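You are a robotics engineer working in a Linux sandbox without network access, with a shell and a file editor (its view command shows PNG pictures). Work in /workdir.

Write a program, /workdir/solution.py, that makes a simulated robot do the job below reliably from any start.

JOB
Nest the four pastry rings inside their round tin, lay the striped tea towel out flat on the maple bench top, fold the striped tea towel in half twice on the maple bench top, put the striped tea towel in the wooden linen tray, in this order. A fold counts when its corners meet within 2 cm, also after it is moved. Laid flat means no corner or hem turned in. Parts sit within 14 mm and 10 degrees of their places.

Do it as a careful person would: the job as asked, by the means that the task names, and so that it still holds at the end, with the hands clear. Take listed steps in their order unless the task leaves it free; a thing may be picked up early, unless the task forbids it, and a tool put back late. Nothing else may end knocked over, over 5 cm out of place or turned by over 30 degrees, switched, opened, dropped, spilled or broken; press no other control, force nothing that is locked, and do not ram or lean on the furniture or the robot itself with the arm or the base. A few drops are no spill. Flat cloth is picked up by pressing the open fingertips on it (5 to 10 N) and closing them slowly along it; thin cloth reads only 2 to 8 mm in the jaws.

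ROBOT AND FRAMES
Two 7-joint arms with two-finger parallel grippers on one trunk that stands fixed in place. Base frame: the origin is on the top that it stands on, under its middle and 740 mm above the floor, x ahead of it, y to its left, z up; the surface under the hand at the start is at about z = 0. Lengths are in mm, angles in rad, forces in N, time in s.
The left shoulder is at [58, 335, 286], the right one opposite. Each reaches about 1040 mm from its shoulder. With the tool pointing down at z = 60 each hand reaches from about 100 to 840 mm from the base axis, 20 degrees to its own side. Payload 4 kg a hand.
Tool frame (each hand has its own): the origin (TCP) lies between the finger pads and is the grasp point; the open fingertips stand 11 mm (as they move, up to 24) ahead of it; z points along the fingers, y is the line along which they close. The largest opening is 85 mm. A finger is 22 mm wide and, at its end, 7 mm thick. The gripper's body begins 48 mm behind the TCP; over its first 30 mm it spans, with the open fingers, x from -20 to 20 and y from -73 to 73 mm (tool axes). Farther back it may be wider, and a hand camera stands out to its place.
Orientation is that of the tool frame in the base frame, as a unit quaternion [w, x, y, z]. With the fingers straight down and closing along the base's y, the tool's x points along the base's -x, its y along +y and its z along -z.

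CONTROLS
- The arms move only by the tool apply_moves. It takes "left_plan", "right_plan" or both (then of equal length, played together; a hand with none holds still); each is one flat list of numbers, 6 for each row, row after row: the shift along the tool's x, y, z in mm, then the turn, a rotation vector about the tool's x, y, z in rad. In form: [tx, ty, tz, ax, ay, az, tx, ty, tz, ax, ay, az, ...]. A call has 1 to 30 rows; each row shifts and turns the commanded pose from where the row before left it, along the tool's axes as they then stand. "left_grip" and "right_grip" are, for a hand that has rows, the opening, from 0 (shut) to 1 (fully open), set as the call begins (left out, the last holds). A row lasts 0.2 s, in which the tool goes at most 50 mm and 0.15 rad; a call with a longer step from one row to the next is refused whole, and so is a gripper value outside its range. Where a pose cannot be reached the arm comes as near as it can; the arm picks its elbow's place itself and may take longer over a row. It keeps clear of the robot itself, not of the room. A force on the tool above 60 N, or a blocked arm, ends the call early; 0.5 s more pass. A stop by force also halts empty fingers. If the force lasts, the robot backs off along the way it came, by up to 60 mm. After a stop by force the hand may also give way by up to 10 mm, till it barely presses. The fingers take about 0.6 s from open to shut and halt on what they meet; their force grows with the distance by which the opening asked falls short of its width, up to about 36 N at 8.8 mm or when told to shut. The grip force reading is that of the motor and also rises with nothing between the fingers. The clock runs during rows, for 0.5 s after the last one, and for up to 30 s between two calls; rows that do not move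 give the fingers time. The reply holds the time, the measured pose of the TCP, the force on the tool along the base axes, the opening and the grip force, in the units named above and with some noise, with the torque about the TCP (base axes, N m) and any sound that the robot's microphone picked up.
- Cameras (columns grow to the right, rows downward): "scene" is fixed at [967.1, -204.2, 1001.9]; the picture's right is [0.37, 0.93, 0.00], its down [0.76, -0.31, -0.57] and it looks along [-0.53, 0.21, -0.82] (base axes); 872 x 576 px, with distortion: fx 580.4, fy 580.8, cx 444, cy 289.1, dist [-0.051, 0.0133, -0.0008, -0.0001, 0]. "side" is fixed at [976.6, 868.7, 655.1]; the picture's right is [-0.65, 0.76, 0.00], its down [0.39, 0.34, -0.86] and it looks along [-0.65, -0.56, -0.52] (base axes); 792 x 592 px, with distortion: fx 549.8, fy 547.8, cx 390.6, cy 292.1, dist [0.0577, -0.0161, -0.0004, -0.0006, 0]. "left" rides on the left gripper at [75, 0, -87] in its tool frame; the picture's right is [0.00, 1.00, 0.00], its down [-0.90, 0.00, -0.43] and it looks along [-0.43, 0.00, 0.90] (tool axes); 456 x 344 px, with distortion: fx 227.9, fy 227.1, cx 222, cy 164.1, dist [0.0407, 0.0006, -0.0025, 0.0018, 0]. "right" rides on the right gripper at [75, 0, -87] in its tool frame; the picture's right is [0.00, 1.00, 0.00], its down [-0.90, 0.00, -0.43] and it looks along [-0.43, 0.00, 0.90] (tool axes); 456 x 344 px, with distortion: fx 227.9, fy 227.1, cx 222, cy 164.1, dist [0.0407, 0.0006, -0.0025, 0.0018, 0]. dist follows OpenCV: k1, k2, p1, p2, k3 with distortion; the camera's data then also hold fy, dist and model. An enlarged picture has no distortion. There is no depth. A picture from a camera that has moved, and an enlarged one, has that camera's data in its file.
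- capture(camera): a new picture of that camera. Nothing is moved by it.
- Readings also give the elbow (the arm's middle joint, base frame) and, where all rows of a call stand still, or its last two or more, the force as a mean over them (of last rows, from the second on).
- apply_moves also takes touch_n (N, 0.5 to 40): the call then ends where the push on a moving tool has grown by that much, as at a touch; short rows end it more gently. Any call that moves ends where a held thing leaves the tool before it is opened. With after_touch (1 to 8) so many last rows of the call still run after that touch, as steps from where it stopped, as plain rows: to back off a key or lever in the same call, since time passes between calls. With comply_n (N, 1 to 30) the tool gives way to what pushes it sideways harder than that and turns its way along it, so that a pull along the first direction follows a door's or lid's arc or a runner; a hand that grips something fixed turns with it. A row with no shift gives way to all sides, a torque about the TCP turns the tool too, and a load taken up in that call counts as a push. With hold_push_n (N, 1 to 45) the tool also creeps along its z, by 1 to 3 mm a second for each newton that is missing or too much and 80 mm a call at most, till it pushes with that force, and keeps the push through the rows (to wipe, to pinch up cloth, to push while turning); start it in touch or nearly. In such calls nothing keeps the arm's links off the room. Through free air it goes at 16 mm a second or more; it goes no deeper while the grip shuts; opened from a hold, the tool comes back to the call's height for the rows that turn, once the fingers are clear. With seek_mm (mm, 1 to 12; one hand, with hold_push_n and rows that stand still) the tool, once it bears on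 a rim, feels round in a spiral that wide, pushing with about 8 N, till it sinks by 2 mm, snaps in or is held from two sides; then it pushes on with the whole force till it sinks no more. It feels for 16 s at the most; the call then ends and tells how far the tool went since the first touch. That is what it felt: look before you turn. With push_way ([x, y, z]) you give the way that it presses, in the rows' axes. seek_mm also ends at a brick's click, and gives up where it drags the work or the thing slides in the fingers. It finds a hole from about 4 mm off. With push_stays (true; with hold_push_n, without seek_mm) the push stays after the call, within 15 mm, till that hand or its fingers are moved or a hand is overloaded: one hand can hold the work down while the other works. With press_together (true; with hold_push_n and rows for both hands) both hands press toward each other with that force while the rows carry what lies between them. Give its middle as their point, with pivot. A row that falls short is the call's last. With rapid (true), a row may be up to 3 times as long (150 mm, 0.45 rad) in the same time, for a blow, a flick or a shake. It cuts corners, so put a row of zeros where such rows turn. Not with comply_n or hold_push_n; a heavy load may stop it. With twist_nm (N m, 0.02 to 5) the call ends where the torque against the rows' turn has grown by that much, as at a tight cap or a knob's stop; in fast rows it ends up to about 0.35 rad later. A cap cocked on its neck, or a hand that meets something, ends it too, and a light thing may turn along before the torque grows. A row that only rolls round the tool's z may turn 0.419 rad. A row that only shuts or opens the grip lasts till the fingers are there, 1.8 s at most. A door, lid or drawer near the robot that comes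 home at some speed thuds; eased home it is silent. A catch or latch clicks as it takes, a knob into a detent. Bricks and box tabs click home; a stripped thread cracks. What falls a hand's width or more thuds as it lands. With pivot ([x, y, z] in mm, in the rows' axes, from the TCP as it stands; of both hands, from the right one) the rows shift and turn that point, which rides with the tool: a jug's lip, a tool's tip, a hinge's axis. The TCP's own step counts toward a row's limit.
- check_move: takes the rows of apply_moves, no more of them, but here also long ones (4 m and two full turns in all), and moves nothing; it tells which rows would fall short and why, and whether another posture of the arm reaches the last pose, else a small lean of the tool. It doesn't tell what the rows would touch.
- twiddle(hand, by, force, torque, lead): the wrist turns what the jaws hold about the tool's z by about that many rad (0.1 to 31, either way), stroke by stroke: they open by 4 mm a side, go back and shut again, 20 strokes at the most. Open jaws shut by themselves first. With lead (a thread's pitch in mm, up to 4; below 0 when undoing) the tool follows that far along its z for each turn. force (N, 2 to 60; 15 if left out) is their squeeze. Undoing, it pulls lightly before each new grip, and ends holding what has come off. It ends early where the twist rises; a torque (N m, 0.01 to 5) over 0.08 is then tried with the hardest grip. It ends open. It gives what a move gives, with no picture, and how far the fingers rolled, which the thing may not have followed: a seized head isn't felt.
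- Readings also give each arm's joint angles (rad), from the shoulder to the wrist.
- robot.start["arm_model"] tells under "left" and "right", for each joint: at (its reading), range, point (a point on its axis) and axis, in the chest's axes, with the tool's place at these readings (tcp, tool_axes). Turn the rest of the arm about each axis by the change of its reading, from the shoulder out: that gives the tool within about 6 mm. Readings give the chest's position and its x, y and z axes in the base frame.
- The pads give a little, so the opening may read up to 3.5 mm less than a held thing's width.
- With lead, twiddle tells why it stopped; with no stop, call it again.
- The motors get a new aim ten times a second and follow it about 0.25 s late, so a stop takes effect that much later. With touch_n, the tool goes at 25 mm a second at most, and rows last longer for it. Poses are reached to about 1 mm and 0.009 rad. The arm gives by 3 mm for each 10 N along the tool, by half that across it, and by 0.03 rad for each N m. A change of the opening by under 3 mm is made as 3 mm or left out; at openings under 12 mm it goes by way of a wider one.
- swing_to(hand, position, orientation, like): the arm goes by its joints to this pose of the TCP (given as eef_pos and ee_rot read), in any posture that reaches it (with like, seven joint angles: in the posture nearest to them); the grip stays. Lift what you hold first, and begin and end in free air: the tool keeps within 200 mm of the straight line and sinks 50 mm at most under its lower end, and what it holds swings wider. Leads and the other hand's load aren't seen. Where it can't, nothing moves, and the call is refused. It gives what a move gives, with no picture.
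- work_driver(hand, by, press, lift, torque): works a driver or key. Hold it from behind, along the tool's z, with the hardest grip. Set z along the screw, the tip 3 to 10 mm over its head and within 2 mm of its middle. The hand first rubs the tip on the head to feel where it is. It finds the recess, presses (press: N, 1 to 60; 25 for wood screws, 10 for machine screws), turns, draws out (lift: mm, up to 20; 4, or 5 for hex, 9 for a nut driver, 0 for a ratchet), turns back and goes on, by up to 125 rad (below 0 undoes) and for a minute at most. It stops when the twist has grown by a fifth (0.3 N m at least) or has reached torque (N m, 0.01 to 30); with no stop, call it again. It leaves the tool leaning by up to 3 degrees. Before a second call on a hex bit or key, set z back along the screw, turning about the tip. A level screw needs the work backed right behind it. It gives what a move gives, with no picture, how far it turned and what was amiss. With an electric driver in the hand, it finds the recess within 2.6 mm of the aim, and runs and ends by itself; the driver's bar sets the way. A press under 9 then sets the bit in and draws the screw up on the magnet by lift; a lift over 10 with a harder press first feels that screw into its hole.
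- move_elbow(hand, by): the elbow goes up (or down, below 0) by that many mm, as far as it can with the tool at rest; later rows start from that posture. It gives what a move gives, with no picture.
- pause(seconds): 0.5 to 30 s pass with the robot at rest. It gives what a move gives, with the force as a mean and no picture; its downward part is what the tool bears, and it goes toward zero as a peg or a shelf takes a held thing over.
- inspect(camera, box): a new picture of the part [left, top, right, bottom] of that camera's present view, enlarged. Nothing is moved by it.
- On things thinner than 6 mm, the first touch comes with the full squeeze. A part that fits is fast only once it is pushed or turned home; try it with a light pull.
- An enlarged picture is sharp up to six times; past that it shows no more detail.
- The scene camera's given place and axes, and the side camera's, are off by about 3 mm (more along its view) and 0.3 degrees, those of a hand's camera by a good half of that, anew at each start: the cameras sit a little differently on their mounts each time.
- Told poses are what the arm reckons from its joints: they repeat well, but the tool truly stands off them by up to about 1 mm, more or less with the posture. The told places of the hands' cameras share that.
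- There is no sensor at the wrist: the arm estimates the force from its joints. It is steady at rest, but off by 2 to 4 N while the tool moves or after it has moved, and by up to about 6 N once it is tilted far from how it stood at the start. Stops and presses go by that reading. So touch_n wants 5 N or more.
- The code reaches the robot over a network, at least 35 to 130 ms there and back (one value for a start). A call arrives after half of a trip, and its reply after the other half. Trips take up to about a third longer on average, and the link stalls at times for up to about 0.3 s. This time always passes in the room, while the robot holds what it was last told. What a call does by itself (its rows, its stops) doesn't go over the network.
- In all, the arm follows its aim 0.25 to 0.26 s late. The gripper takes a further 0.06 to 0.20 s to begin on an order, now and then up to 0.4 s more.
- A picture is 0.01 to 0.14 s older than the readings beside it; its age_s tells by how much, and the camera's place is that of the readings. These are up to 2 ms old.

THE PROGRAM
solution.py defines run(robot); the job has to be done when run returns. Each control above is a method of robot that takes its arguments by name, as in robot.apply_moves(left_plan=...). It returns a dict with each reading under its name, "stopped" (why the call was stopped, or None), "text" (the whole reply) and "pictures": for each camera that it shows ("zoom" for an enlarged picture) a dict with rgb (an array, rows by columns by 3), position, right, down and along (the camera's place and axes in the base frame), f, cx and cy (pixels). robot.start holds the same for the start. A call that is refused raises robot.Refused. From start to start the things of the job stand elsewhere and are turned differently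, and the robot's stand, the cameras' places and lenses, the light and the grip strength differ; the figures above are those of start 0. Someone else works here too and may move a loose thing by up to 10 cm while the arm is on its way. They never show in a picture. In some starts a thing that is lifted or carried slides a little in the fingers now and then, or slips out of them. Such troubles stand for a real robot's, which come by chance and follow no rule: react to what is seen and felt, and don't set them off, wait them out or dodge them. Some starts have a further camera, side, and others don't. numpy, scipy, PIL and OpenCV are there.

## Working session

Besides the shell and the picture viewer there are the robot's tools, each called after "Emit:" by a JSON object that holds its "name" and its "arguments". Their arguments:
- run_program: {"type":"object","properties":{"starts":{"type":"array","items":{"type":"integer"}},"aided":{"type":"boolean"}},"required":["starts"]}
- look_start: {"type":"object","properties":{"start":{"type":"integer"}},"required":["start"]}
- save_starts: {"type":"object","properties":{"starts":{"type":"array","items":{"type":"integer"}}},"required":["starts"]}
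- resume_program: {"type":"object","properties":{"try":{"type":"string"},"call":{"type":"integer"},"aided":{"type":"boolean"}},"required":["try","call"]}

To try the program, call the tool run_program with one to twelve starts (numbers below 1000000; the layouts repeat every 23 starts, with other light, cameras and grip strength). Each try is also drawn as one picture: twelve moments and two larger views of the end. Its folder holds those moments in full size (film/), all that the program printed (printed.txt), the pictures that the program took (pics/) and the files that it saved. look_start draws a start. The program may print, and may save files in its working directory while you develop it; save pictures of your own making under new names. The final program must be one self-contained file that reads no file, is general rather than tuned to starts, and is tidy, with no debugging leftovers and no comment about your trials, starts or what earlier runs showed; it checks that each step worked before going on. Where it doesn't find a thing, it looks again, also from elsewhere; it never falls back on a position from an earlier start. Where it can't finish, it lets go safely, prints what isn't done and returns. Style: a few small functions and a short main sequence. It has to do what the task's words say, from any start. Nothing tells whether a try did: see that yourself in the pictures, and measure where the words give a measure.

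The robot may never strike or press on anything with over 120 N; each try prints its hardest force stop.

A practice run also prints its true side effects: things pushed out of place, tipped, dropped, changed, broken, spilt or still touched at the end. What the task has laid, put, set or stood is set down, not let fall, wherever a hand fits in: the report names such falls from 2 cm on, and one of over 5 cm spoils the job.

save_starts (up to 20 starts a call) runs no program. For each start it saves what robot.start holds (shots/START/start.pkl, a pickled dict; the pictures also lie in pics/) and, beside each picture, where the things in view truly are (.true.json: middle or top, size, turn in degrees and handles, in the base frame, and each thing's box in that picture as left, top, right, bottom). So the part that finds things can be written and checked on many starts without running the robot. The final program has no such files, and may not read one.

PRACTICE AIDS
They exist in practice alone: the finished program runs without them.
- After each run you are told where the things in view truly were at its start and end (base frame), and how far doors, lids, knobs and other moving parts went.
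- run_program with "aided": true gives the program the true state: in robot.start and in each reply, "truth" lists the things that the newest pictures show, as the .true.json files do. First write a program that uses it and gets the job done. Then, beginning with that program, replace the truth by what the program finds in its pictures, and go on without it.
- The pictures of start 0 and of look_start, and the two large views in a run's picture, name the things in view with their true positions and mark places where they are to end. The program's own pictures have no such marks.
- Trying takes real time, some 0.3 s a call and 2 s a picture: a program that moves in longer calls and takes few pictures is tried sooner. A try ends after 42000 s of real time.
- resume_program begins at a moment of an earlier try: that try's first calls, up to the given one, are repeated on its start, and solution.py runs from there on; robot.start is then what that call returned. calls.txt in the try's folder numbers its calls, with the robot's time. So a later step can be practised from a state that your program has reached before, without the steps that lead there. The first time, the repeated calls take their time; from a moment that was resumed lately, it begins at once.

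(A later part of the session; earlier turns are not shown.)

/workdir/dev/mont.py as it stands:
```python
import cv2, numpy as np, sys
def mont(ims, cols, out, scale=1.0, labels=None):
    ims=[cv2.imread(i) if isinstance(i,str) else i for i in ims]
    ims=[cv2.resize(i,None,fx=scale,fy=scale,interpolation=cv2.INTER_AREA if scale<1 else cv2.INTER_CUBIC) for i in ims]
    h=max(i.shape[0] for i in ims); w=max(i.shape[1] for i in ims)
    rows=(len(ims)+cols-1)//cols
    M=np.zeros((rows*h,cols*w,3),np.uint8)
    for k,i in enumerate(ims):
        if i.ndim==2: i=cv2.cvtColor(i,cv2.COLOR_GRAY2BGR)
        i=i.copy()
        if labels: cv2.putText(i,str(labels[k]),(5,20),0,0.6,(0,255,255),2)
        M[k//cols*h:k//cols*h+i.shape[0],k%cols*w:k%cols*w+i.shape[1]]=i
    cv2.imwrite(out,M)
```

View /workdir/v/m0.jpg

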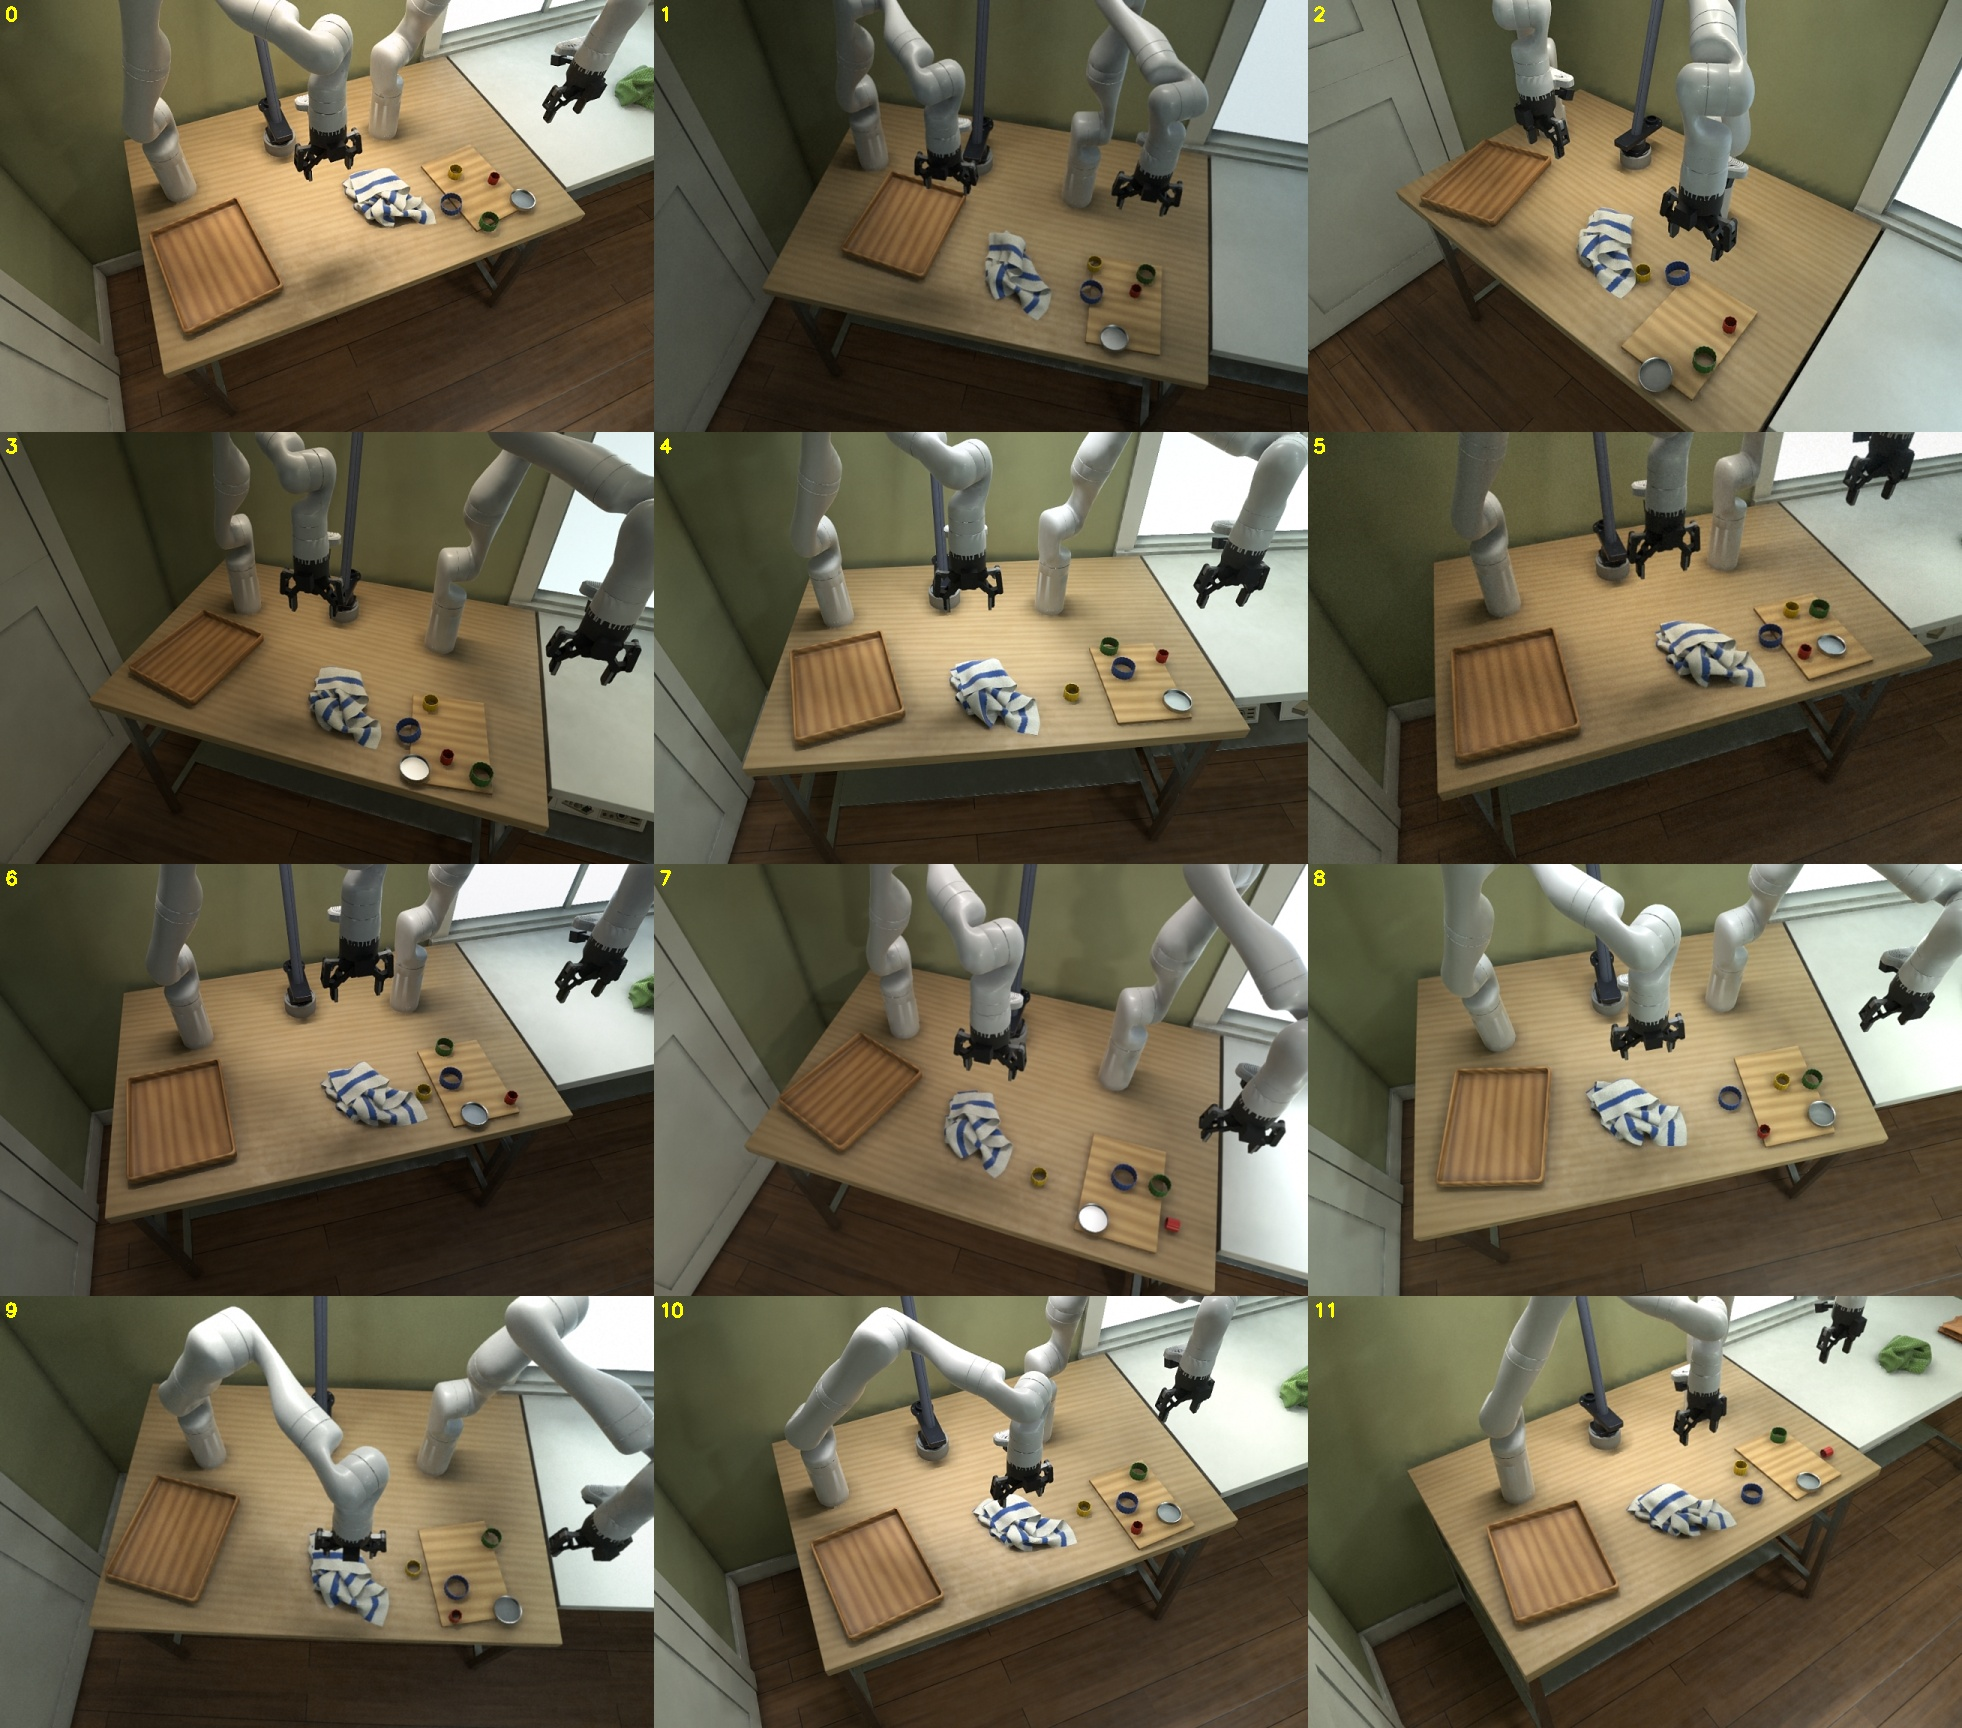

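View /workdir/v/m1.jpg

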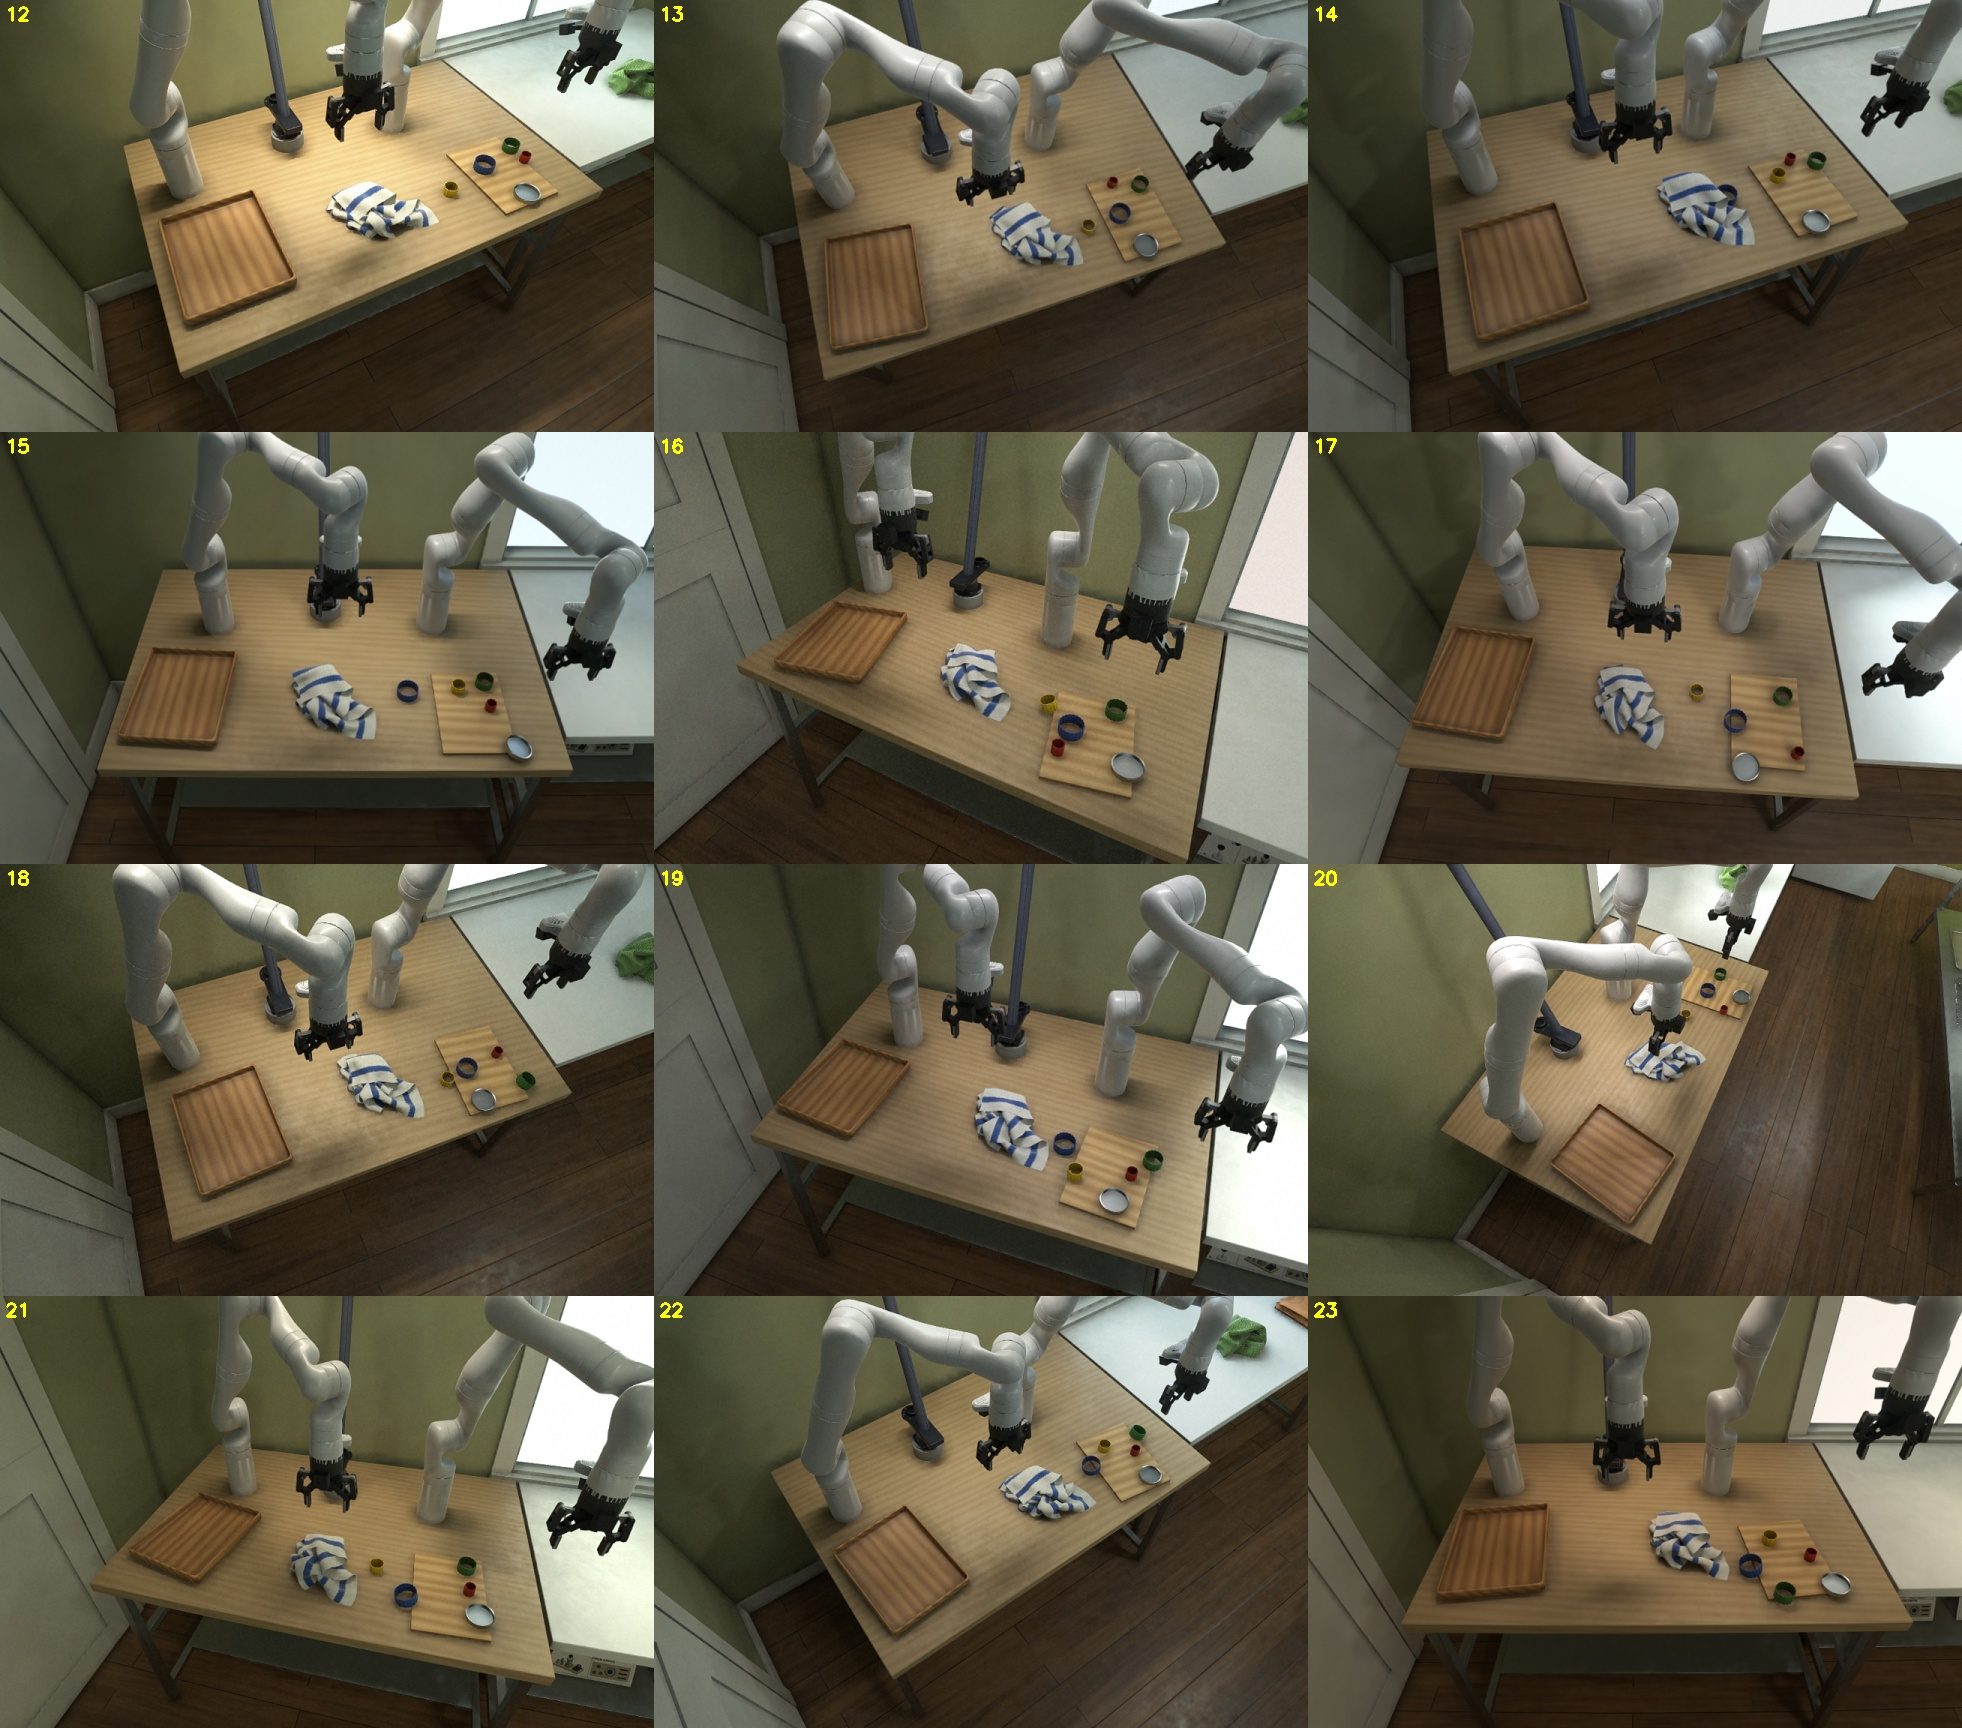

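```bash
cd /workdir; python3 -c "
import json,pickle
for i in range(24):
    t=json.load(open(f'shots/{i}/pics/000_scene.true.json'))['things']
    d=pickle.load(open(f'shots/{i}/start.pkl','rb'))
    print(i, list(d['pictures']), d['pictures']['scene']['position'], d['left_eef_pos'], d['right_eef_pos'])
    s=''
    for o in t:
        n=o['name']
        if 'towel' in n: s+=f\" towel{[int(v) for v in o['centre']]} z{o['top_z']} open{o['lies_open']}\"
        elif 'centre' in o: s+=f\" {n.split()[0]}{[int(v) for v in o['centre']]}{[int(v) for v in o['size']] if 'ring' not in n else int(o['size'][0])} y{int(o['yaw'])}\"+(f\" t{o['tilt']}\" if o['tilt'] else '')
        elif 'bench' in n: s+=f\" bench{o['top']}{o['size']}{o['yaw']}\"
    print('   ',s)
"
```

```text
0 ['scene', 'right', 'left', 'side'] [ 967.1 -204.2 1001.9] [428.5, 618.3, 286.4] [375.5, 19.6, 275.6]
     shallow[479, 573, 17][72, 72, 14] y-174 red[385, 536, 24]30 y173 yellow[321, 442, 24]40 y-51 green[510, 436, 24]50 y55 blue[417, 372, 21]60 y25 t14 towel[318, 198, 26] z70.0 open0.2 bench[182.0, 130.0, 0.0][1190.0, 790.0]90.0 long[372, 478, 5][190, 270, 10] y96 wooden[341, -292, 15][260, 320, 30] y97
1 ['scene', 'right', 'left', 'side'] [1187.8  320.  1332.8] [349.1, 474.6, 344.7] [375.1, 26.8, 326.3]
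     shallow[518, 488, 17][72, 72, 14] y147 red[370, 529, 24]30 y11 yellow[309, 411, 24]40 y172 green[310, 553, 24]50 y-88 blue[399, 414, 24]60 y-109 towel[364, 185, 26] z94.0 open0.19 bench[182.0, 130.0, 0.0][1190.0, 790.0]90.0 long[401, 508, 5][190, 270, 10] y92 wooden[284, -146, 15][260, 320, 30] y82
2 ['scene', 'right', 'left', 'side'] [898.4 752.5 905.9] [403.4, 479.4, 285.7] [374.1, 42.1, 285.6]
     shallow[544, 508, 16][72, 72, 14] y-163 t14 red[349, 565, 24]30 y66 yellow[352, 317, 14]40 y0 green[455, 568, 24]50 y174 blue[302, 387, 20]60 y4 t13 towel[325, 169, 21] z55.0 open0.21 bench[182.0, 130.0, 0.0][1190.0, 790.0]90.0 long[402, 500, 5][190, 270, 10] y90 wooden[372, -275, 15][260, 320, 30] y107
3 ['scene', 'right', 'left', 'side'] [1092.3  311.5  873.8] [424.0, 592.0, 304.8] [375.0, 34.4, 296.9]
     shallow[533, 329, 17][72, 72, 14] y106 red[485, 396, 24]30 y-169 yellow[331, 336, 24]40 y-83 green[509, 477, 24]50 y119 blue[433, 296, 22]60 y-126 t18 towel[380, 98, 22] z58.0 open0.21 bench[182.0, 30.0, 0.0][1190.0, 790.0]90.0 long[419, 397, 5][190, 270, 10] y97
4 ['scene', 'right', 'left', 'side'] [1145.7   27.5  858.3] [432.6, 615.7, 282.7] [371.1, 61.5, 261.4]
     shallow[491, 571, 17][72, 72, 14] y-113 red[337, 591, 24]30 y91 yellow[435, 313, 14]40 y-169 green[285, 456, 24]50 y48 blue[372, 468, 24]60 y-177 towel[410, 94, 22] z62.0 open0.2 bench[182.0, 130.0, 0.0][1190.0, 790.0]90.0 long[402, 500, 5][190, 270, 10] y90 wooden[347, -270, 15][260, 320, 30] y105
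5 ['scene', 'right', 'left', 'side'] [1087.9 -265.5  849. ] [369.6, 490.8, 355.1] [376.4, 14.4, 273.6]
     shallow[483, 432, 17][72, 72, 14] y-108 red[486, 353, 24]30 y164 yellow[341, 401, 24]40 y30 green[360, 476, 24]50 y65 blue[407, 302, 20]60 y65 t12 towel[395, 109, 22] z63.0 open0.22 bench[182.0, 80.0, 0.0][1190.0, 790.0]90.0 long[418, 418, 5][190, 270, 10] y91 wooden[371, -344, 15][260, 320, 30] y90
6 ['scene', 'right', 'left', 'side'] [1046.4 -144.   963.6] [443.4, 578.0, 313.1] [369.7, 69.4, 355.6]
     shallow[525, 359, 17][72, 72, 14] y51 red[503, 475, 24]30 y75 yellow[424, 257, 14]40 y148 green[291, 371, 24]50 y67 blue[403, 344, 24]60 y-90 towel[392, 94, 22] z59.0 open0.21 bench[182.0, 30.0, 0.0][1190.0, 790.0]90.0 long[408, 392, 5][190, 270, 10] y90
7 ['scene', 'right', 'left', 'side'] [ 949.1  227.3 1065.7] [357.5, 555.7, 246.9] [372.7, 48.3, 309.1]
     shallow[503, 343, 17][72, 72, 14] y96 red[461, 523, 15]30 y-1 t90 yellow[435, 196, 14]40 y-126 green[376, 483, 24]50 y-85 blue[379, 396, 24]60 y-111 towel[338, -10, 24] z69.0 open0.19 bench[182.0, 30.0, 0.0][1190.0, 790.0]90.0 long[402, 400, 5][190, 270, 10] y90
8 ['scene', 'right', 'left', 'side'] [ 887.   -93.3 1131.5] [401.5, 564.8, 282.0] [374.9, 31.7, 303.0]
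     shallow[485, 473, 17][72, 72, 14] y69 red[501, 308, 24]30 y-30 yellow[375, 402, 24]40 y131 green[385, 486, 24]50 y-119 blue[388, 255, 14]60 y-47 towel[367, -15, 21] z67.0 open0.2 bench[182.0, 30.0, 0.0][1190.0, 790.0]90.0 long[402, 400, 5][190, 270, 10] y90
9 ['scene', 'right', 'left', 'side'] [ 826.9   62.8 1185.6] [441.1, 565.4, 264.5] [451.7, 84.8, 247.7]
     shallow[503, 492, 17][72, 72, 14] y26 red[524, 357, 24]30 y-87 yellow[398, 257, 14]40 y-42 green[308, 472, 24]50 y-19 blue[450, 366, 24]60 y142 towel[406, 64, 21] z54.0 open0.21 bench[182.0, 30.0, 0.0][1190.0, 790.0]90.0 long[398, 395, 5][190, 270, 10] y100
10 ['scene', 'right', 'left', 'side'] [1156.  -286.5 1295.5] [390.2, 546.7, 313.6] [450.8, 86.8, 260.1]
     shallow[496, 541, 17][72, 72, 14] y28 red[509, 426, 24]30 y160 yellow[389, 324, 14]40 y114 green[333, 537, 24]50 y-87 blue[423, 445, 24]60 y-87 towel[359, 122, 20] z58.0 open0.19 long[425, 493, 5][190, 270, 10] y93
11 ['scene', 'right', 'left', 'side'] [1169.2 -670.4 1123.3] [389.8, 504.7, 334.8] [372.3, 56.6, 248.9]
     shallow[510, 376, 17][72, 72, 14] y-44 red[448, 524, 15]30 y176 t90 yellow[351, 255, 14]40 y-152 green[312, 448, 24]50 y-90 blue[451, 211, 14]60 y-89 towel[380, -18, 21] z65.0 open0.19 bench[182.0, 30.0, 0.0][1190.0, 790.0]90.0 long[402, 400, 5][190, 270, 10] y90
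12 ['scene', 'right', 'left', 'side'] [1026.4 -336.1  861. ] [447.7, 592.2, 300.4] [374.3, 38.3, 292.3]
     shallow[507, 499, 17][72, 72, 14] y167 red[395, 593, 24]30 y-105 yellow[402, 321, 14]40 y134 green[335, 591, 24]50 y-87 blue[368, 463, 24]60 y-122 towel[374, 87, 19] z55.0 open0.2 bench[182.0, 130.0, 0.0][1190.0, 790.0]90.0 long[402, 500, 5][190, 270, 10] y90 wooden[331, -299, 15][260, 320, 30] y89
13 ['scene', 'right', 'left', 'side'] [ 796.5 -103.3 1176. ] [466.6, 558.7, 320.6] [372.6, 51.7, 332.1]
     shallow[514, 484, 17][72, 72, 14] y54 red[296, 480, 24]30 y123 yellow[404, 349, 14]40 y87 green[327, 559, 24]50 y-43 blue[398, 455, 24]60 y-89 towel[370, 170, 20] z61.0 open0.2 bench[182.0, 130.0, 0.0][1190.0, 790.0]90.0 long[403, 503, 5][190, 270, 10] y91
14 ['scene', 'right', 'left', 'side'] [1013.8 -187.7  964.9] [462.6, 593.0, 276.8] [374.7, 27.3, 295.4]
     shallow[504, 477, 17][72, 72, 14] y77 red[288, 527, 24]30 y-24 yellow[332, 460, 24]40 y54 green[318, 597, 24]50 y-27 blue[343, 296, 14]60 y-105 towel[347, 204, 21] z72.0 open0.21 bench[182.0, 130.0, 0.0][1190.0, 790.0]90.0 long[388, 507, 5][190, 270, 10] y91 wooden[381, -271, 15][260, 320, 30] y91
15 ['scene', 'right', 'left', 'side'] [1311.    30.2 1215.6] [485.4, 572.2, 253.9] [374.0, 42.4, 347.1]
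     shallow[525, 498, 16][72, 72, 14] y116 t16 red[397, 450, 24]30 y-90 yellow[332, 372, 24]40 y5 green[312, 448, 24]50 y-90 blue[338, 232, 14]60 y8 towel[360, 0, 21] z70.0 open0.21 bench[182.0, 30.0, 0.0][1190.0, 790.0]90.0 long[402, 400, 5][190, 270, 10] y90
16 ['scene', 'right', 'left', 'side'] [1099.   631.6  791.2] [424.8, 584.6, 280.1] [372.5, 51.3, 308.9]
     shallow[441, 631, 17][72, 72, 14] y-177 red[464, 482, 24]30 y76 yellow[342, 415, 20]40 y106 t18 green[294, 567, 24]50 y-79 blue[395, 489, 24]60 y-79 towel[323, 188, 23] z60.0 open0.2 bench[182.0, 180.0, 0.0][1190.0, 790.0]90.0 long[391, 537, 5][190, 270, 10] y101 wooden[360, -210, 15][260, 320, 30] y102
17 ['scene', 'right', 'left', 'side'] [ 892.4  100.9 1133.4] [423.3, 606.3, 274.4] [369.6, 70.5, 356.1]
     shallow[527, 342, 16][72, 72, 14] y88 t15 red[485, 476, 24]30 y-34 yellow[322, 215, 14]40 y177 green[323, 453, 24]50 y-75 blue[406, 318, 24]60 y106 towel[352, 15, 20] z63.0 open0.2 bench[182.0, 30.0, 0.0][1190.0, 790.0]90.0 long[388, 405, 5][190, 270, 10] y88
18 ['scene', 'right', 'left', 'side'] [ 849.8 -141.1 1129.8] [412.3, 558.8, 356.1] [375.0, 29.9, 322.6]
     shallow[514, 453, 17][72, 72, 14] y-152 red[389, 571, 24]30 y55 yellow[414, 388, 14]40 y-3 green[504, 603, 21]50 y-45 t19 blue[405, 456, 24]60 y-94 towel[343, 176, 22] z64.0 open0.2 bench[182.0, 130.0, 0.0][1190.0, 790.0]90.0 long[413, 504, 5][190, 270, 10] y86 wooden[337, -253, 15][260, 320, 30] y93
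19 ['scene', 'right', 'left', 'side'] [1292.1  393.7 1174.3] [453.0, 601.0, 300.6] [374.7, 28.2, 352.3]
     shallow[470, 417, 17][72, 72, 14] y149 red[379, 444, 24]30 y-94 yellow[420, 308, 24]40 y23 green[319, 489, 24]50 y44 blue[332, 259, 14]60 y150 towel[304, 80, 22] z57.0 open0.22 long[381, 393, 5][190, 270, 10] y86
20 ['scene', 'right', 'left', 'side'] [ 562.1 -506.  1124.8] [426.9, 467.7, 279.3] [375.5, 23.5, 275.6]
     shallow[520, 518, 17][72, 72, 14] y69 red[478, 418, 24]30 y-129 yellow[352, 333, 14]40 y151 green[400, 591, 24]50 y84 blue[385, 483, 24]60 y178 towel[346, 102, 22] z73.0 open0.21 bench[182.0, 130.0, 0.0][1190.0, 790.0]90.0 long[414, 508, 5][190, 270, 10] y92 wooden[364, -298, 15][260, 320, 30] y81
21 ['scene', 'right', 'left', 'side'] [1138.2  256.2  827.9] [441.2, 609.8, 268.2] [371.1, 57.7, 225.9]
     shallow[458, 466, 17][72, 72, 14] y-95 red[383, 442, 24]30 y-87 yellow[346, 192, 14]40 y-30 green[298, 436, 24]50 y-87 blue[436, 282, 20]60 y126 t13 towel[361, 32, 25] z69.0 open0.2 bench[182.0, 30.0, 0.0][1190.0, 790.0]90.0 long[390, 392, 5][190, 270, 10] y93
22 ['scene', 'right', 'left', 'side'] [1011.3 -476.4 1325.4] [476.2, 548.2, 288.9] [375.7, 23.0, 323.1]
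     shallow[508, 513, 17][72, 72, 14] y87 red[411, 540, 24]30 y-99 yellow[339, 469, 24]40 y-70 green[358, 603, 21]50 y163 t19 blue[373, 383, 21]60 y68 t14 towel[361, 181, 24] z68.0 open0.2 long[408, 490, 5][190, 270, 10] y81
23 ['scene', 'right', 'left', 'side'] [1159.3   97.4  836. ] [400.2, 605.6, 345.6] [370.6, 62.3, 271.1]
     shallow[479, 573, 17][72, 72, 14] y-174 red[385, 536, 24]30 y173 yellow[321, 442, 24]40 y-51 green[510, 436, 24]50 y55 blue[417, 372, 21]60 y25 t14 towel[318, 198, 26] z70.0 open0.2 bench[182.0, 130.0, 0.0][1190.0, 790.0]90.0 long[372, 478, 5][190, 270, 10] y96 wooden[341, -292, 15][260, 320, 30] y97
```

```bash
cd /workdir; python3 -c "
import json,pickle,numpy as np
for i in range(23):
    for c in ('scene','side'):
        t=json.load(open(f'shots/{i}/pics/000_{c}.true.json'))['things']
        o=[o for o in t if 'towel' in o['name']]
        if o: break
    o=o[0]
    tr=[o for o in t if 'tray' in o['name']]
    print(i,(np.array(o['own_corners'])-[o['centre'][0],o['centre'][1],0]).astype(int).tolist())
"
cat > dev/lib.py <<'E'
import time, numpy as np, cv2
from scipy.spatial.transform import Rotation as Rot
DOWN = np.diag([-1., 1., -1.])
def quat2R(q): return Rot.from_quat([q[1],q[2],q[3],q[0]]).as_matrix()
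def down(yaw=0., pitch=0.):
    return Rot.from_euler('z',yaw).as_matrix() @ DOWN @ Rot.from_euler('y',pitch).as_matrix()
class Bot:
    def __init__(s, robot):
        s.r=robot; s.last=robot.start
        s.cmd={h:(np.array(s.last[h+'_eef_pos'],float),quat2R(s.last[h+'_ee_rot'])) for h in ('left','right')}
    def sync(s,h): s.cmd[h]=(np.array(s.last[h+'_eef_pos'],float),quat2R(s.last[h+'_ee_rot']))
    def move(s, left=None, right=None, step=45., turn=.14, still=0, **kw):
        T={h:t for h,t in (('left',left),('right',right)) if t is not None}
        T={h:(np.array(t[0],float), s.cmd[h][1] if t[1] is None else t[1]) for h,t in T.items()}
        n=1
        for h,(p,R) in T.items():
            p0,R0=s.cmd[h]
            n=max(n,int(np.ceil(np.linalg.norm(p-p0)/step)),int(np.ceil(Rot.from_matrix(R0.T@R).magnitude()/turn)))
        plans={}
        for h,(p,R) in T.items():
            p0,R0=s.cmd[h]; rv=Rot.from_matrix(R0.T@R).as_rotvec()/n; rows=[]; Rk=R0
            for k in range(n):
                rows.append(list(Rk.T@((p-p0)/n))+list(rv)); Rk=Rk@Rot.from_rotvec(rv).as_matrix()
            rows+= [[0.]*6]*still
            plans[h]=rows
        for a in range(0,n+still,30):
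            t0=time.time()
            s.last=s.r.apply_moves(**{h+'_plan':[float(v) for r in rows[a:a+30] for v in r] for h,rows in plans.items()},**kw)
            print('move',{h:(np.round(s.last[h+'_eef_pos']).tolist(),s.last[h+'_ft_force'],s.last[h+'_grip_width']) for h in T},'stop',s.last['stopped'],'t',s.last['t'],'real %.1f'%(time.time()-t0),list(s.last.get('pictures',{})))
            if s.last['stopped']: break
        for h in T:
            if s.last['stopped'] or 'hold_push_n' in kw: s.sync(h)
            else: s.cmd[h]=T[h]
        return s.last
    def grip(s,**g):
        kw={}
        for h,v in g.items(): kw[h+'_plan']=[0.]*6; kw[h+'_grip']=v
        s.last=s.r.apply_moves(**kw); print('grip',{h:(s.last[h+'_grip_width'],s.last[h+'_grasp_force'],s.last[h+'_ft_force']) for h in g}); return s.last
def truth(rep,name):
    return [o for o in rep['truth'] if name in o['name'] and 'centre' in o][0]
E
cat > dev/e1.py <<'E'
def run(robot):
    b=Bot(robot)
    print(type(robot.start['truth']), robot.start['truth'])
    tw=truth(robot.start,'towel'); c=np.array(tw['centre'])
    b.move(left=([400,450,200],down()),right=([c[0],c[1]-40,200],down()))
    print(b.last['text']); print(b.last.keys())
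    for cam,box in (('left',[114,0,342,172]),('right',[114,0,342,172]),('scene',[560,190,730,320]),('scene',[440,200,600,320])):
        t0=time.time(); r=robot.inspect(camera=cam,box=box); print(r['text'],time.time()-t0, {k:(v if k!='rgb' else v.shape) for k,v in r['pictures']['zoom'].items()})
    t0=time.time(); r=robot.capture(camera='left'); print(time.time()-t0, r.keys())
    t0=time.time(); r=robot.pause(seconds=5); print(time.time()-t0, r.keys())
E
cat dev/lib.py dev/e1.py > solution.py
```

```text
0 [[-7, 31, 1], [-101, -77, 1], [9, -72, 35], [132, 111, 1]]
1 [[19, 40, 1], [-104, -66, 1], [-7, -74, 21], [140, 102, 2]]
2 [[2, 39, 1], [-75, -103, 1], [31, -55, 28], [114, 150, 2]]
3 [[-8, 29, 1], [-100, -82, 1], [7, -69, 32], [119, 132, 2]]
4 [[1, 41, 1], [-96, -87, 1], [32, -56, 35], [139, 112, 2]]
5 [[-14, 22, 1], [-108, -74, 1], [16, -63, 33], [144, 113, 2]]
6 [[6, 41, 1], [-73, -101, 1], [33, -53, 26], [108, 149, 2]]
7 [[-15, 30, 1], [-94, -77, 1], [13, -66, 23], [129, 101, 1]]
8 [[0, 40, 1], [-82, -99, 1], [27, -67, 23], [121, 126, 2]]
9 [[-9, 31, 1], [-102, -84, 1], [12, -70, 26], [145, 113, 2]]
10 [[-3, 42, 1], [-89, -95, 1], [17, -56, 19], [120, 137, 1]]
11 [[-6, 41, 5], [-89, -95, 1], [25, -57, 18], [127, 125, 2]]
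12 [[-5, 36, 1], [-66, -104, 1], [22, -56, 22], [104, 146, 2]]
13 [[-4, 35, 1], [-93, -86, 1], [23, -58, 22], [132, 124, 1]]
14 [[4, 40, 1], [-108, -73, 1], [6, -70, 20], [160, 96, 2]]
15 [[-1, 38, 1], [-95, -87, 1], [28, -59, 20], [129, 133, 2]]
16 [[9, 35, 1], [-64, -106, 2], [26, -58, 31], [113, 140, 2]]
17 [[11, 35, 1], [-98, -69, 1], [10, -51, 34], [140, 96, 1]]
18 [[10, 31, 1], [-106, -73, 2], [2, -66, 31], [152, 99, 1]]
19 [[12, 15, 1], [-70, -105, 6], [11, -69, 36], [126, 144, 2]]
20 [[1, 31, 1], [-115, -67, 1], [-12, -80, 20], [151, 88, 1]]
21 [[0, 28, 3], [-98, -74, 1], [2, -57, 42], [129, 116, 2]]
22 [[-10, 30, 1], [-98, -86, 1], [11, -72, 34], [122, 132, 2]]
```

Emit:
{"name": "run_program", "arguments": {"starts": [0], "aided": true}}

```text
start 0: the program ran to its end; ended at 9 s after 7 calls; force stops 0; side effects: none; picture: runs/003_start0/film.png
truly, at the start (base frame, mm): shallow round tin middle [479.0, 573.0, 17.0], turned -174.0 degrees; red pastry ring middle [385.0, 536.0, 24.0], turned 173.0 degrees; yellow pastry ring middle [321.0, 442.0, 24.0], turned -51.0 degrees; green pastry ring middle [510.0, 436.0, 24.0], turned 55.0 degrees; blue pastry ring middle [417.0, 372.0, 21.0], turned 25.0 degrees; striped tea towel middle [318.0, 198.0, 26.0], its own corners [[311.0, 229.0, 1.0], [217.0, 121.0, 1.0], [327.0, 126.0, 35.0], [450.0, 309.0, 1.0]], 20% lying open; maple bench top top [182.0, 130.0, 0.0], turned 90.0 degrees; wooden linen tray top [341.0, -292.0, 6.0], turned 97.0 degrees; long drying board middle [372.0, 478.0, 5.0], turned 96.0 degrees; wooden linen tray middle [341.0, -292.0, 15.0], turned 97.0 degrees
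truly, at the end (base frame, mm): shallow round tin middle [479.0, 573.0, 17.0], turned -174.0 degrees; red pastry ring middle [385.0, 536.0, 24.0], turned 173.0 degrees; yellow pastry ring middle [321.0, 442.0, 24.0], turned -51.0 degrees; green pastry ring middle [510.0, 436.0, 24.0], turned 55.0 degrees; blue pastry ring middle [417.0, 372.0, 21.0], turned 25.0 degrees; striped tea towel middle [318.0, 198.0, 26.0], its own corners [[311.0, 229.0, 1.0], [217.0, 121.0, 1.0], [327.0, 126.0, 35.0], [450.0, 309.0, 1.0]], 20% lying open; maple bench top top [182.0, 130.0, 0.0], turned 90.0 degrees; wooden linen tray top [341.0, -292.0, 6.0], turned 97.0 degrees; long drying board middle [372.0, 478.0, 5.0], turned 96.0 degrees
allow a turn about the tool's z of: [6.283, -0.349]
right joints allow a turn about the tool's z of: [5.76, -1.571]
chest position: [0.0, -0.0, 285.9]
chest axes: [[1.0, 0.0, 0.0], [0.0, 1.0, 0.0], [0.0, 0.0, 1.0]]
dict_keys(['stopped', 'text', 't', 'left_eef_pos', 'left_ee_rot', 'left_ft_force', 'left_moment', 'left_grip_width', 'left_grasp_force', 'left_joint angles', 'left_elbow', 'right_eef_pos', 'right_ee_rot', 'right_ft_force', 'right_moment', 'right_grip_width', 'right_grasp_force', 'right_joint angles', 'right_elbow', "left joints allow a turn about the tool's z of", "right joints allow a turn about the tool's z of", 'chest position', 'chest axes', 'truth', 'pictures'])
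2.02 times; it has an f, cx and cy of its own 1.3075685501098633 {'position': array([324.4, 450.2, 286.6]), 'right': array([ 7.e-04,  1.e+00, -6.e-04]), 'down': array([ 9.032e-01, -4.000e-04,  4.293e-01]), 'along': array([ 4.293e-01, -8.000e-04, -9.032e-01]), 'f': 460.6, 'cx': 216.7, 'cy': 327.4, 'age_s': 0.022, 'rgb': (347, 456, 3)}
2.02 times; it has an f, cx and cy of its own 1.2184686660766602 {'position': array([242.4, 157.4, 288. ]), 'right': array([-1.e-04,  1.e+00, -2.e-04]), 'down': array([9.031e-01, 2.000e-04, 4.295e-01]), 'along': array([ 4.295e-01, -1.000e-04, -9.031e-01]), 'f': 460.6, 'cx': 216.7, 'cy': 327.4, 'age_s': 0.041, 'rgb': (347, 456, 3)}
4.39 times; it has an f, cx and cy of its own 2.333540678024292 {'position': array([ 967.1, -204.2, 1001.9]), 'right': array([0.3723, 0.9281, 0.    ]), 'down': array([ 0.7618, -0.3056, -0.5712]), 'along': array([-0.5301,  0.2127, -0.8208]), 'f': 2545.8, 'cx': -454.5, 'cy': 439.4, 'age_s': 0.028, 'rgb': (577, 872, 3)}
4.79 times; it has an f, cx and cy of its own 2.0055088996887207 {'position': array([ 967.1, -204.2, 1001.9]), 'right': array([0.3723, 0.9281, 0.    ]), 'down': array([ 0.7618, -0.3056, -0.5712]), 'along': array([-0.5301,  0.2127, -0.8208]), 'f': 2781.8, 'cx': 69.9, 'cy': 428.3, 'age_s': 0.045, 'rgb': (577, 872, 3)}
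1.1095004081726074 dict_keys(['stopped', 'text', 'taken', 'truth', 'pictures'])
17.5145161151886 dict_keys(['stopped', 'text', 't', 'left_eef_pos', 'left_ee_rot', 'left_ft_force', 'left_mean force', 'left_moment', 'left_grip_width', 'left_grasp_force', 'left_joint angles', 'left_elbow', 'right_eef_pos', 'right_ee_rot', 'right_ft_force', 'right_mean force', 'right_moment', 'right_grip_width', 'right_grasp_force', 'right_joint angles', 'right_elbow', 'chest position', 'chest axes', 'truth', 'pictures'])
```

```bash
cd /workdir; ls -R runs/003_start0; cat runs/003_start0/calls.txt; grep -v '^<class' runs/003_start0/printed.txt | head -30 | cut -c1-400; cd dev; python3 -c "
from mont import *
import glob
f=sorted(glob.glob('../runs/003_start0/pics/*.png')); print(f)
"
```

```text
runs/003_start0:
calls.txt
film
film.png
pics
printed.txt
solution.py

runs/003_start0/film:
00_0s.png
01_0s.png
02_0s.png
03_9s.png
04_9s.png
05_9s.png
06_9s.png
07_9s.png
08_9s.png
09_9s.png
10_9s.png
11_9s.png

runs/003_start0/pics:
000_left.json
000_left.png
000_right.json
000_right.png
000_scene.json
000_scene.png
000_side.json
000_side.png
002_zoom.json
002_zoom.png
003_zoom.json
003_zoom.png
004_zoom.json
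004_zoom.png
005_zoom.json
005_zoom.png
006_left.json
006_left.png
1 2.4 s apply_moves
2 2.5 s inspect
3 2.7 s inspect
4 2.8 s inspect
5 3.0 s inspect
6 3.1 s capture
7 8.8 s pause
move {'left': ([400.0, 450.0, 200.0], [-1.0, 0.7, -1.3], 85.3), 'right': ([319.0, 158.0, 201.0], [-0.9, -0.3, 0.0], 85.3)} stop None t 2.4 real 7.2 []
t: 2.4
left_eef_pos: [399.9, 449.8, 200.0]
left_ee_rot: [0.0, 0.001, 1.0, 0.0]
left_ft_force: [-1.0, 0.7, -1.3]
left_moment: [0.06, -0.19, -0.05]
left_grip_width: 85.3
left_grasp_force: 0.1
left_joint angles: [-0.143, 0.251, 0.246, 1.948, -0.075, 0.949, -2.716]
left_elbow: [164.9, 351.2, 693.1]
right_eef_pos: [318.7, 157.9, 200.6]
right_ee_rot: [0.0, 0.0, 1.0, 0.0]
right_ft_force: [-0.9, -0.3, 0.0]
right_moment: [0.12, -0.07, 0.15]
right_grip_width: 85.3
right_grasp_force: 0.0
right_joint angles: [1.072, 0.658, -0.016, 1.265, 0.01, 1.218, 2.053]
right_elbow: [188.0, -106.9, 618.9]
left joints allow a turn about the tool's z of: [6.283, -0.349]
right joints allow a turn about the tool's z of: [5.76, -1.571]
chest position: [0.0, -0.0, 285.9]
chest axes: [[1.0, 0.0, 0.0], [0.0, 1.0, 0.0], [0.0, 0.0, 1.0]]
dict_keys(['stopped', 'text', 't', 'left_eef_pos', 'left_ee_rot', 'left_ft_force', 'left_moment', 'left_grip_width', 'left_grasp_force', 'left_joint angles', 'left_elbow', 'right_eef_pos', 'right_ee_rot', 'right_ft_force', 'right_moment', 'right_grip_width', 'right_grasp_force', 'right_joint angles', 'right_elbow', "left joints allow a turn about the tool's z of", "right joints allow a turn about 
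2.02 times; it has an f, cx and cy of its own 1.3075685501098633 {'position': array([324.4, 450.2, 286.6]), 'right': array([ 7.e-04,  1.e+00, -6.e-04]), 'down': array([ 9.032e-01, -4.000e-04,  4.293e-01]), 'along': array([ 4.293e-01, -8.000e-04, -9.032e-01]), 'f': 460.6, 'cx': 216.7, 'cy': 327.4, 'age_s': 0.022, 'rgb': (347, 456, 3)}
2.02 times; it has an f, cx and cy of its own 1.2184686660766602 {'position': array([242.4, 157.4, 288. ]), 'right': array([-1.e-04,  1.e+00, -2.e-04]), 'down': array([9.031e-01, 2.000e-04, 4.295e-01]), 'along': array([ 4.295e-01, -1.000e-04, -9.031e-01]), 'f': 460.6, 'cx': 216.7, 'cy': 327.4, 'age_s': 0.041, 'rgb': (347, 456, 3)}
4.39 times; it has an f, cx and cy of its own 2.333540678024292 {'position': array([ 967.1, -204.2, 1001.9]), 'right': array([0.3723, 0.9281, 0.    ]), 'down': array([ 0.7618, -0.3056, -0.5712]), 'along': array([-0.5301,  0.2127, -0.8208]), 'f': 2545.8, 'cx': -454.5, 'cy': 439.4, 'age_s': 0.028, 'rgb': (577, 872, 3)}
4.79 times; it has an f, cx and cy of its own 2.0055088996887207 {'position': array([ 967.1, -204.2, 1001.9]), 'right': array([0.3723, 0.9281, 0.    ]), 'down': array([ 0.7618, -0.3056, -0.5712]), 'along': array([-0.5301,  0.2127, -0.8208]), 'f': 2781.8, 'cx': 69.9, 'cy': 428.3, 'age_s': 0.045, 'rgb': (577, 872, 3)}
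1.1095004081726074 dict_keys(['stopped', 'text', 'taken', 'truth', 'pictures'])
17.5145161151886 dict_keys(['stopped', 'text', 't', 'left_eef_pos', 'left_ee_rot', 'left_ft_force', 'left_mean force', 'left_moment', 'left_grip_width', 'left_grasp_force', 'left_joint angles', 'left_elbow', 'right_eef_pos', 'right_ee_rot', 'right_ft_force', 'right_mean force', 'right_moment', 'right_grip_width', 'right_grasp_force', 'right_joint angles', 'right_elbow', 'chest position', 'chest ax
['../runs/003_start0/pics/000_left.png', '../runs/003_start0/pics/000_right.png', '../runs/003_start0/pics/000_scene.png', '../runs/003_start0/pics/000_side.png', '../runs/003_start0/pics/002_zoom.png', '../runs/003_start0/pics/003_zoom.png', '../runs/003_start0/pics/004_zoom.png', '../runs/003_start0/pics/005_zoom.png', '../runs/003_start0/pics/006_left.png']
```

```bash
cd /workdir/dev; python3 -c "
from mont import *
d='../runs/003_start0/pics/'
mont([cv2.resize(cv2.imread(d+'002_zoom.png'),None,fx=1.66,fy=1.66),cv2.resize(cv2.imread(d+'003_zoom.png'),None,fx=1.66,fy=1.66),d+'004_zoom.png',d+'005_zoom.png'],2,'../v/a.jpg',0.85)
"
```

```text
(no output)
```

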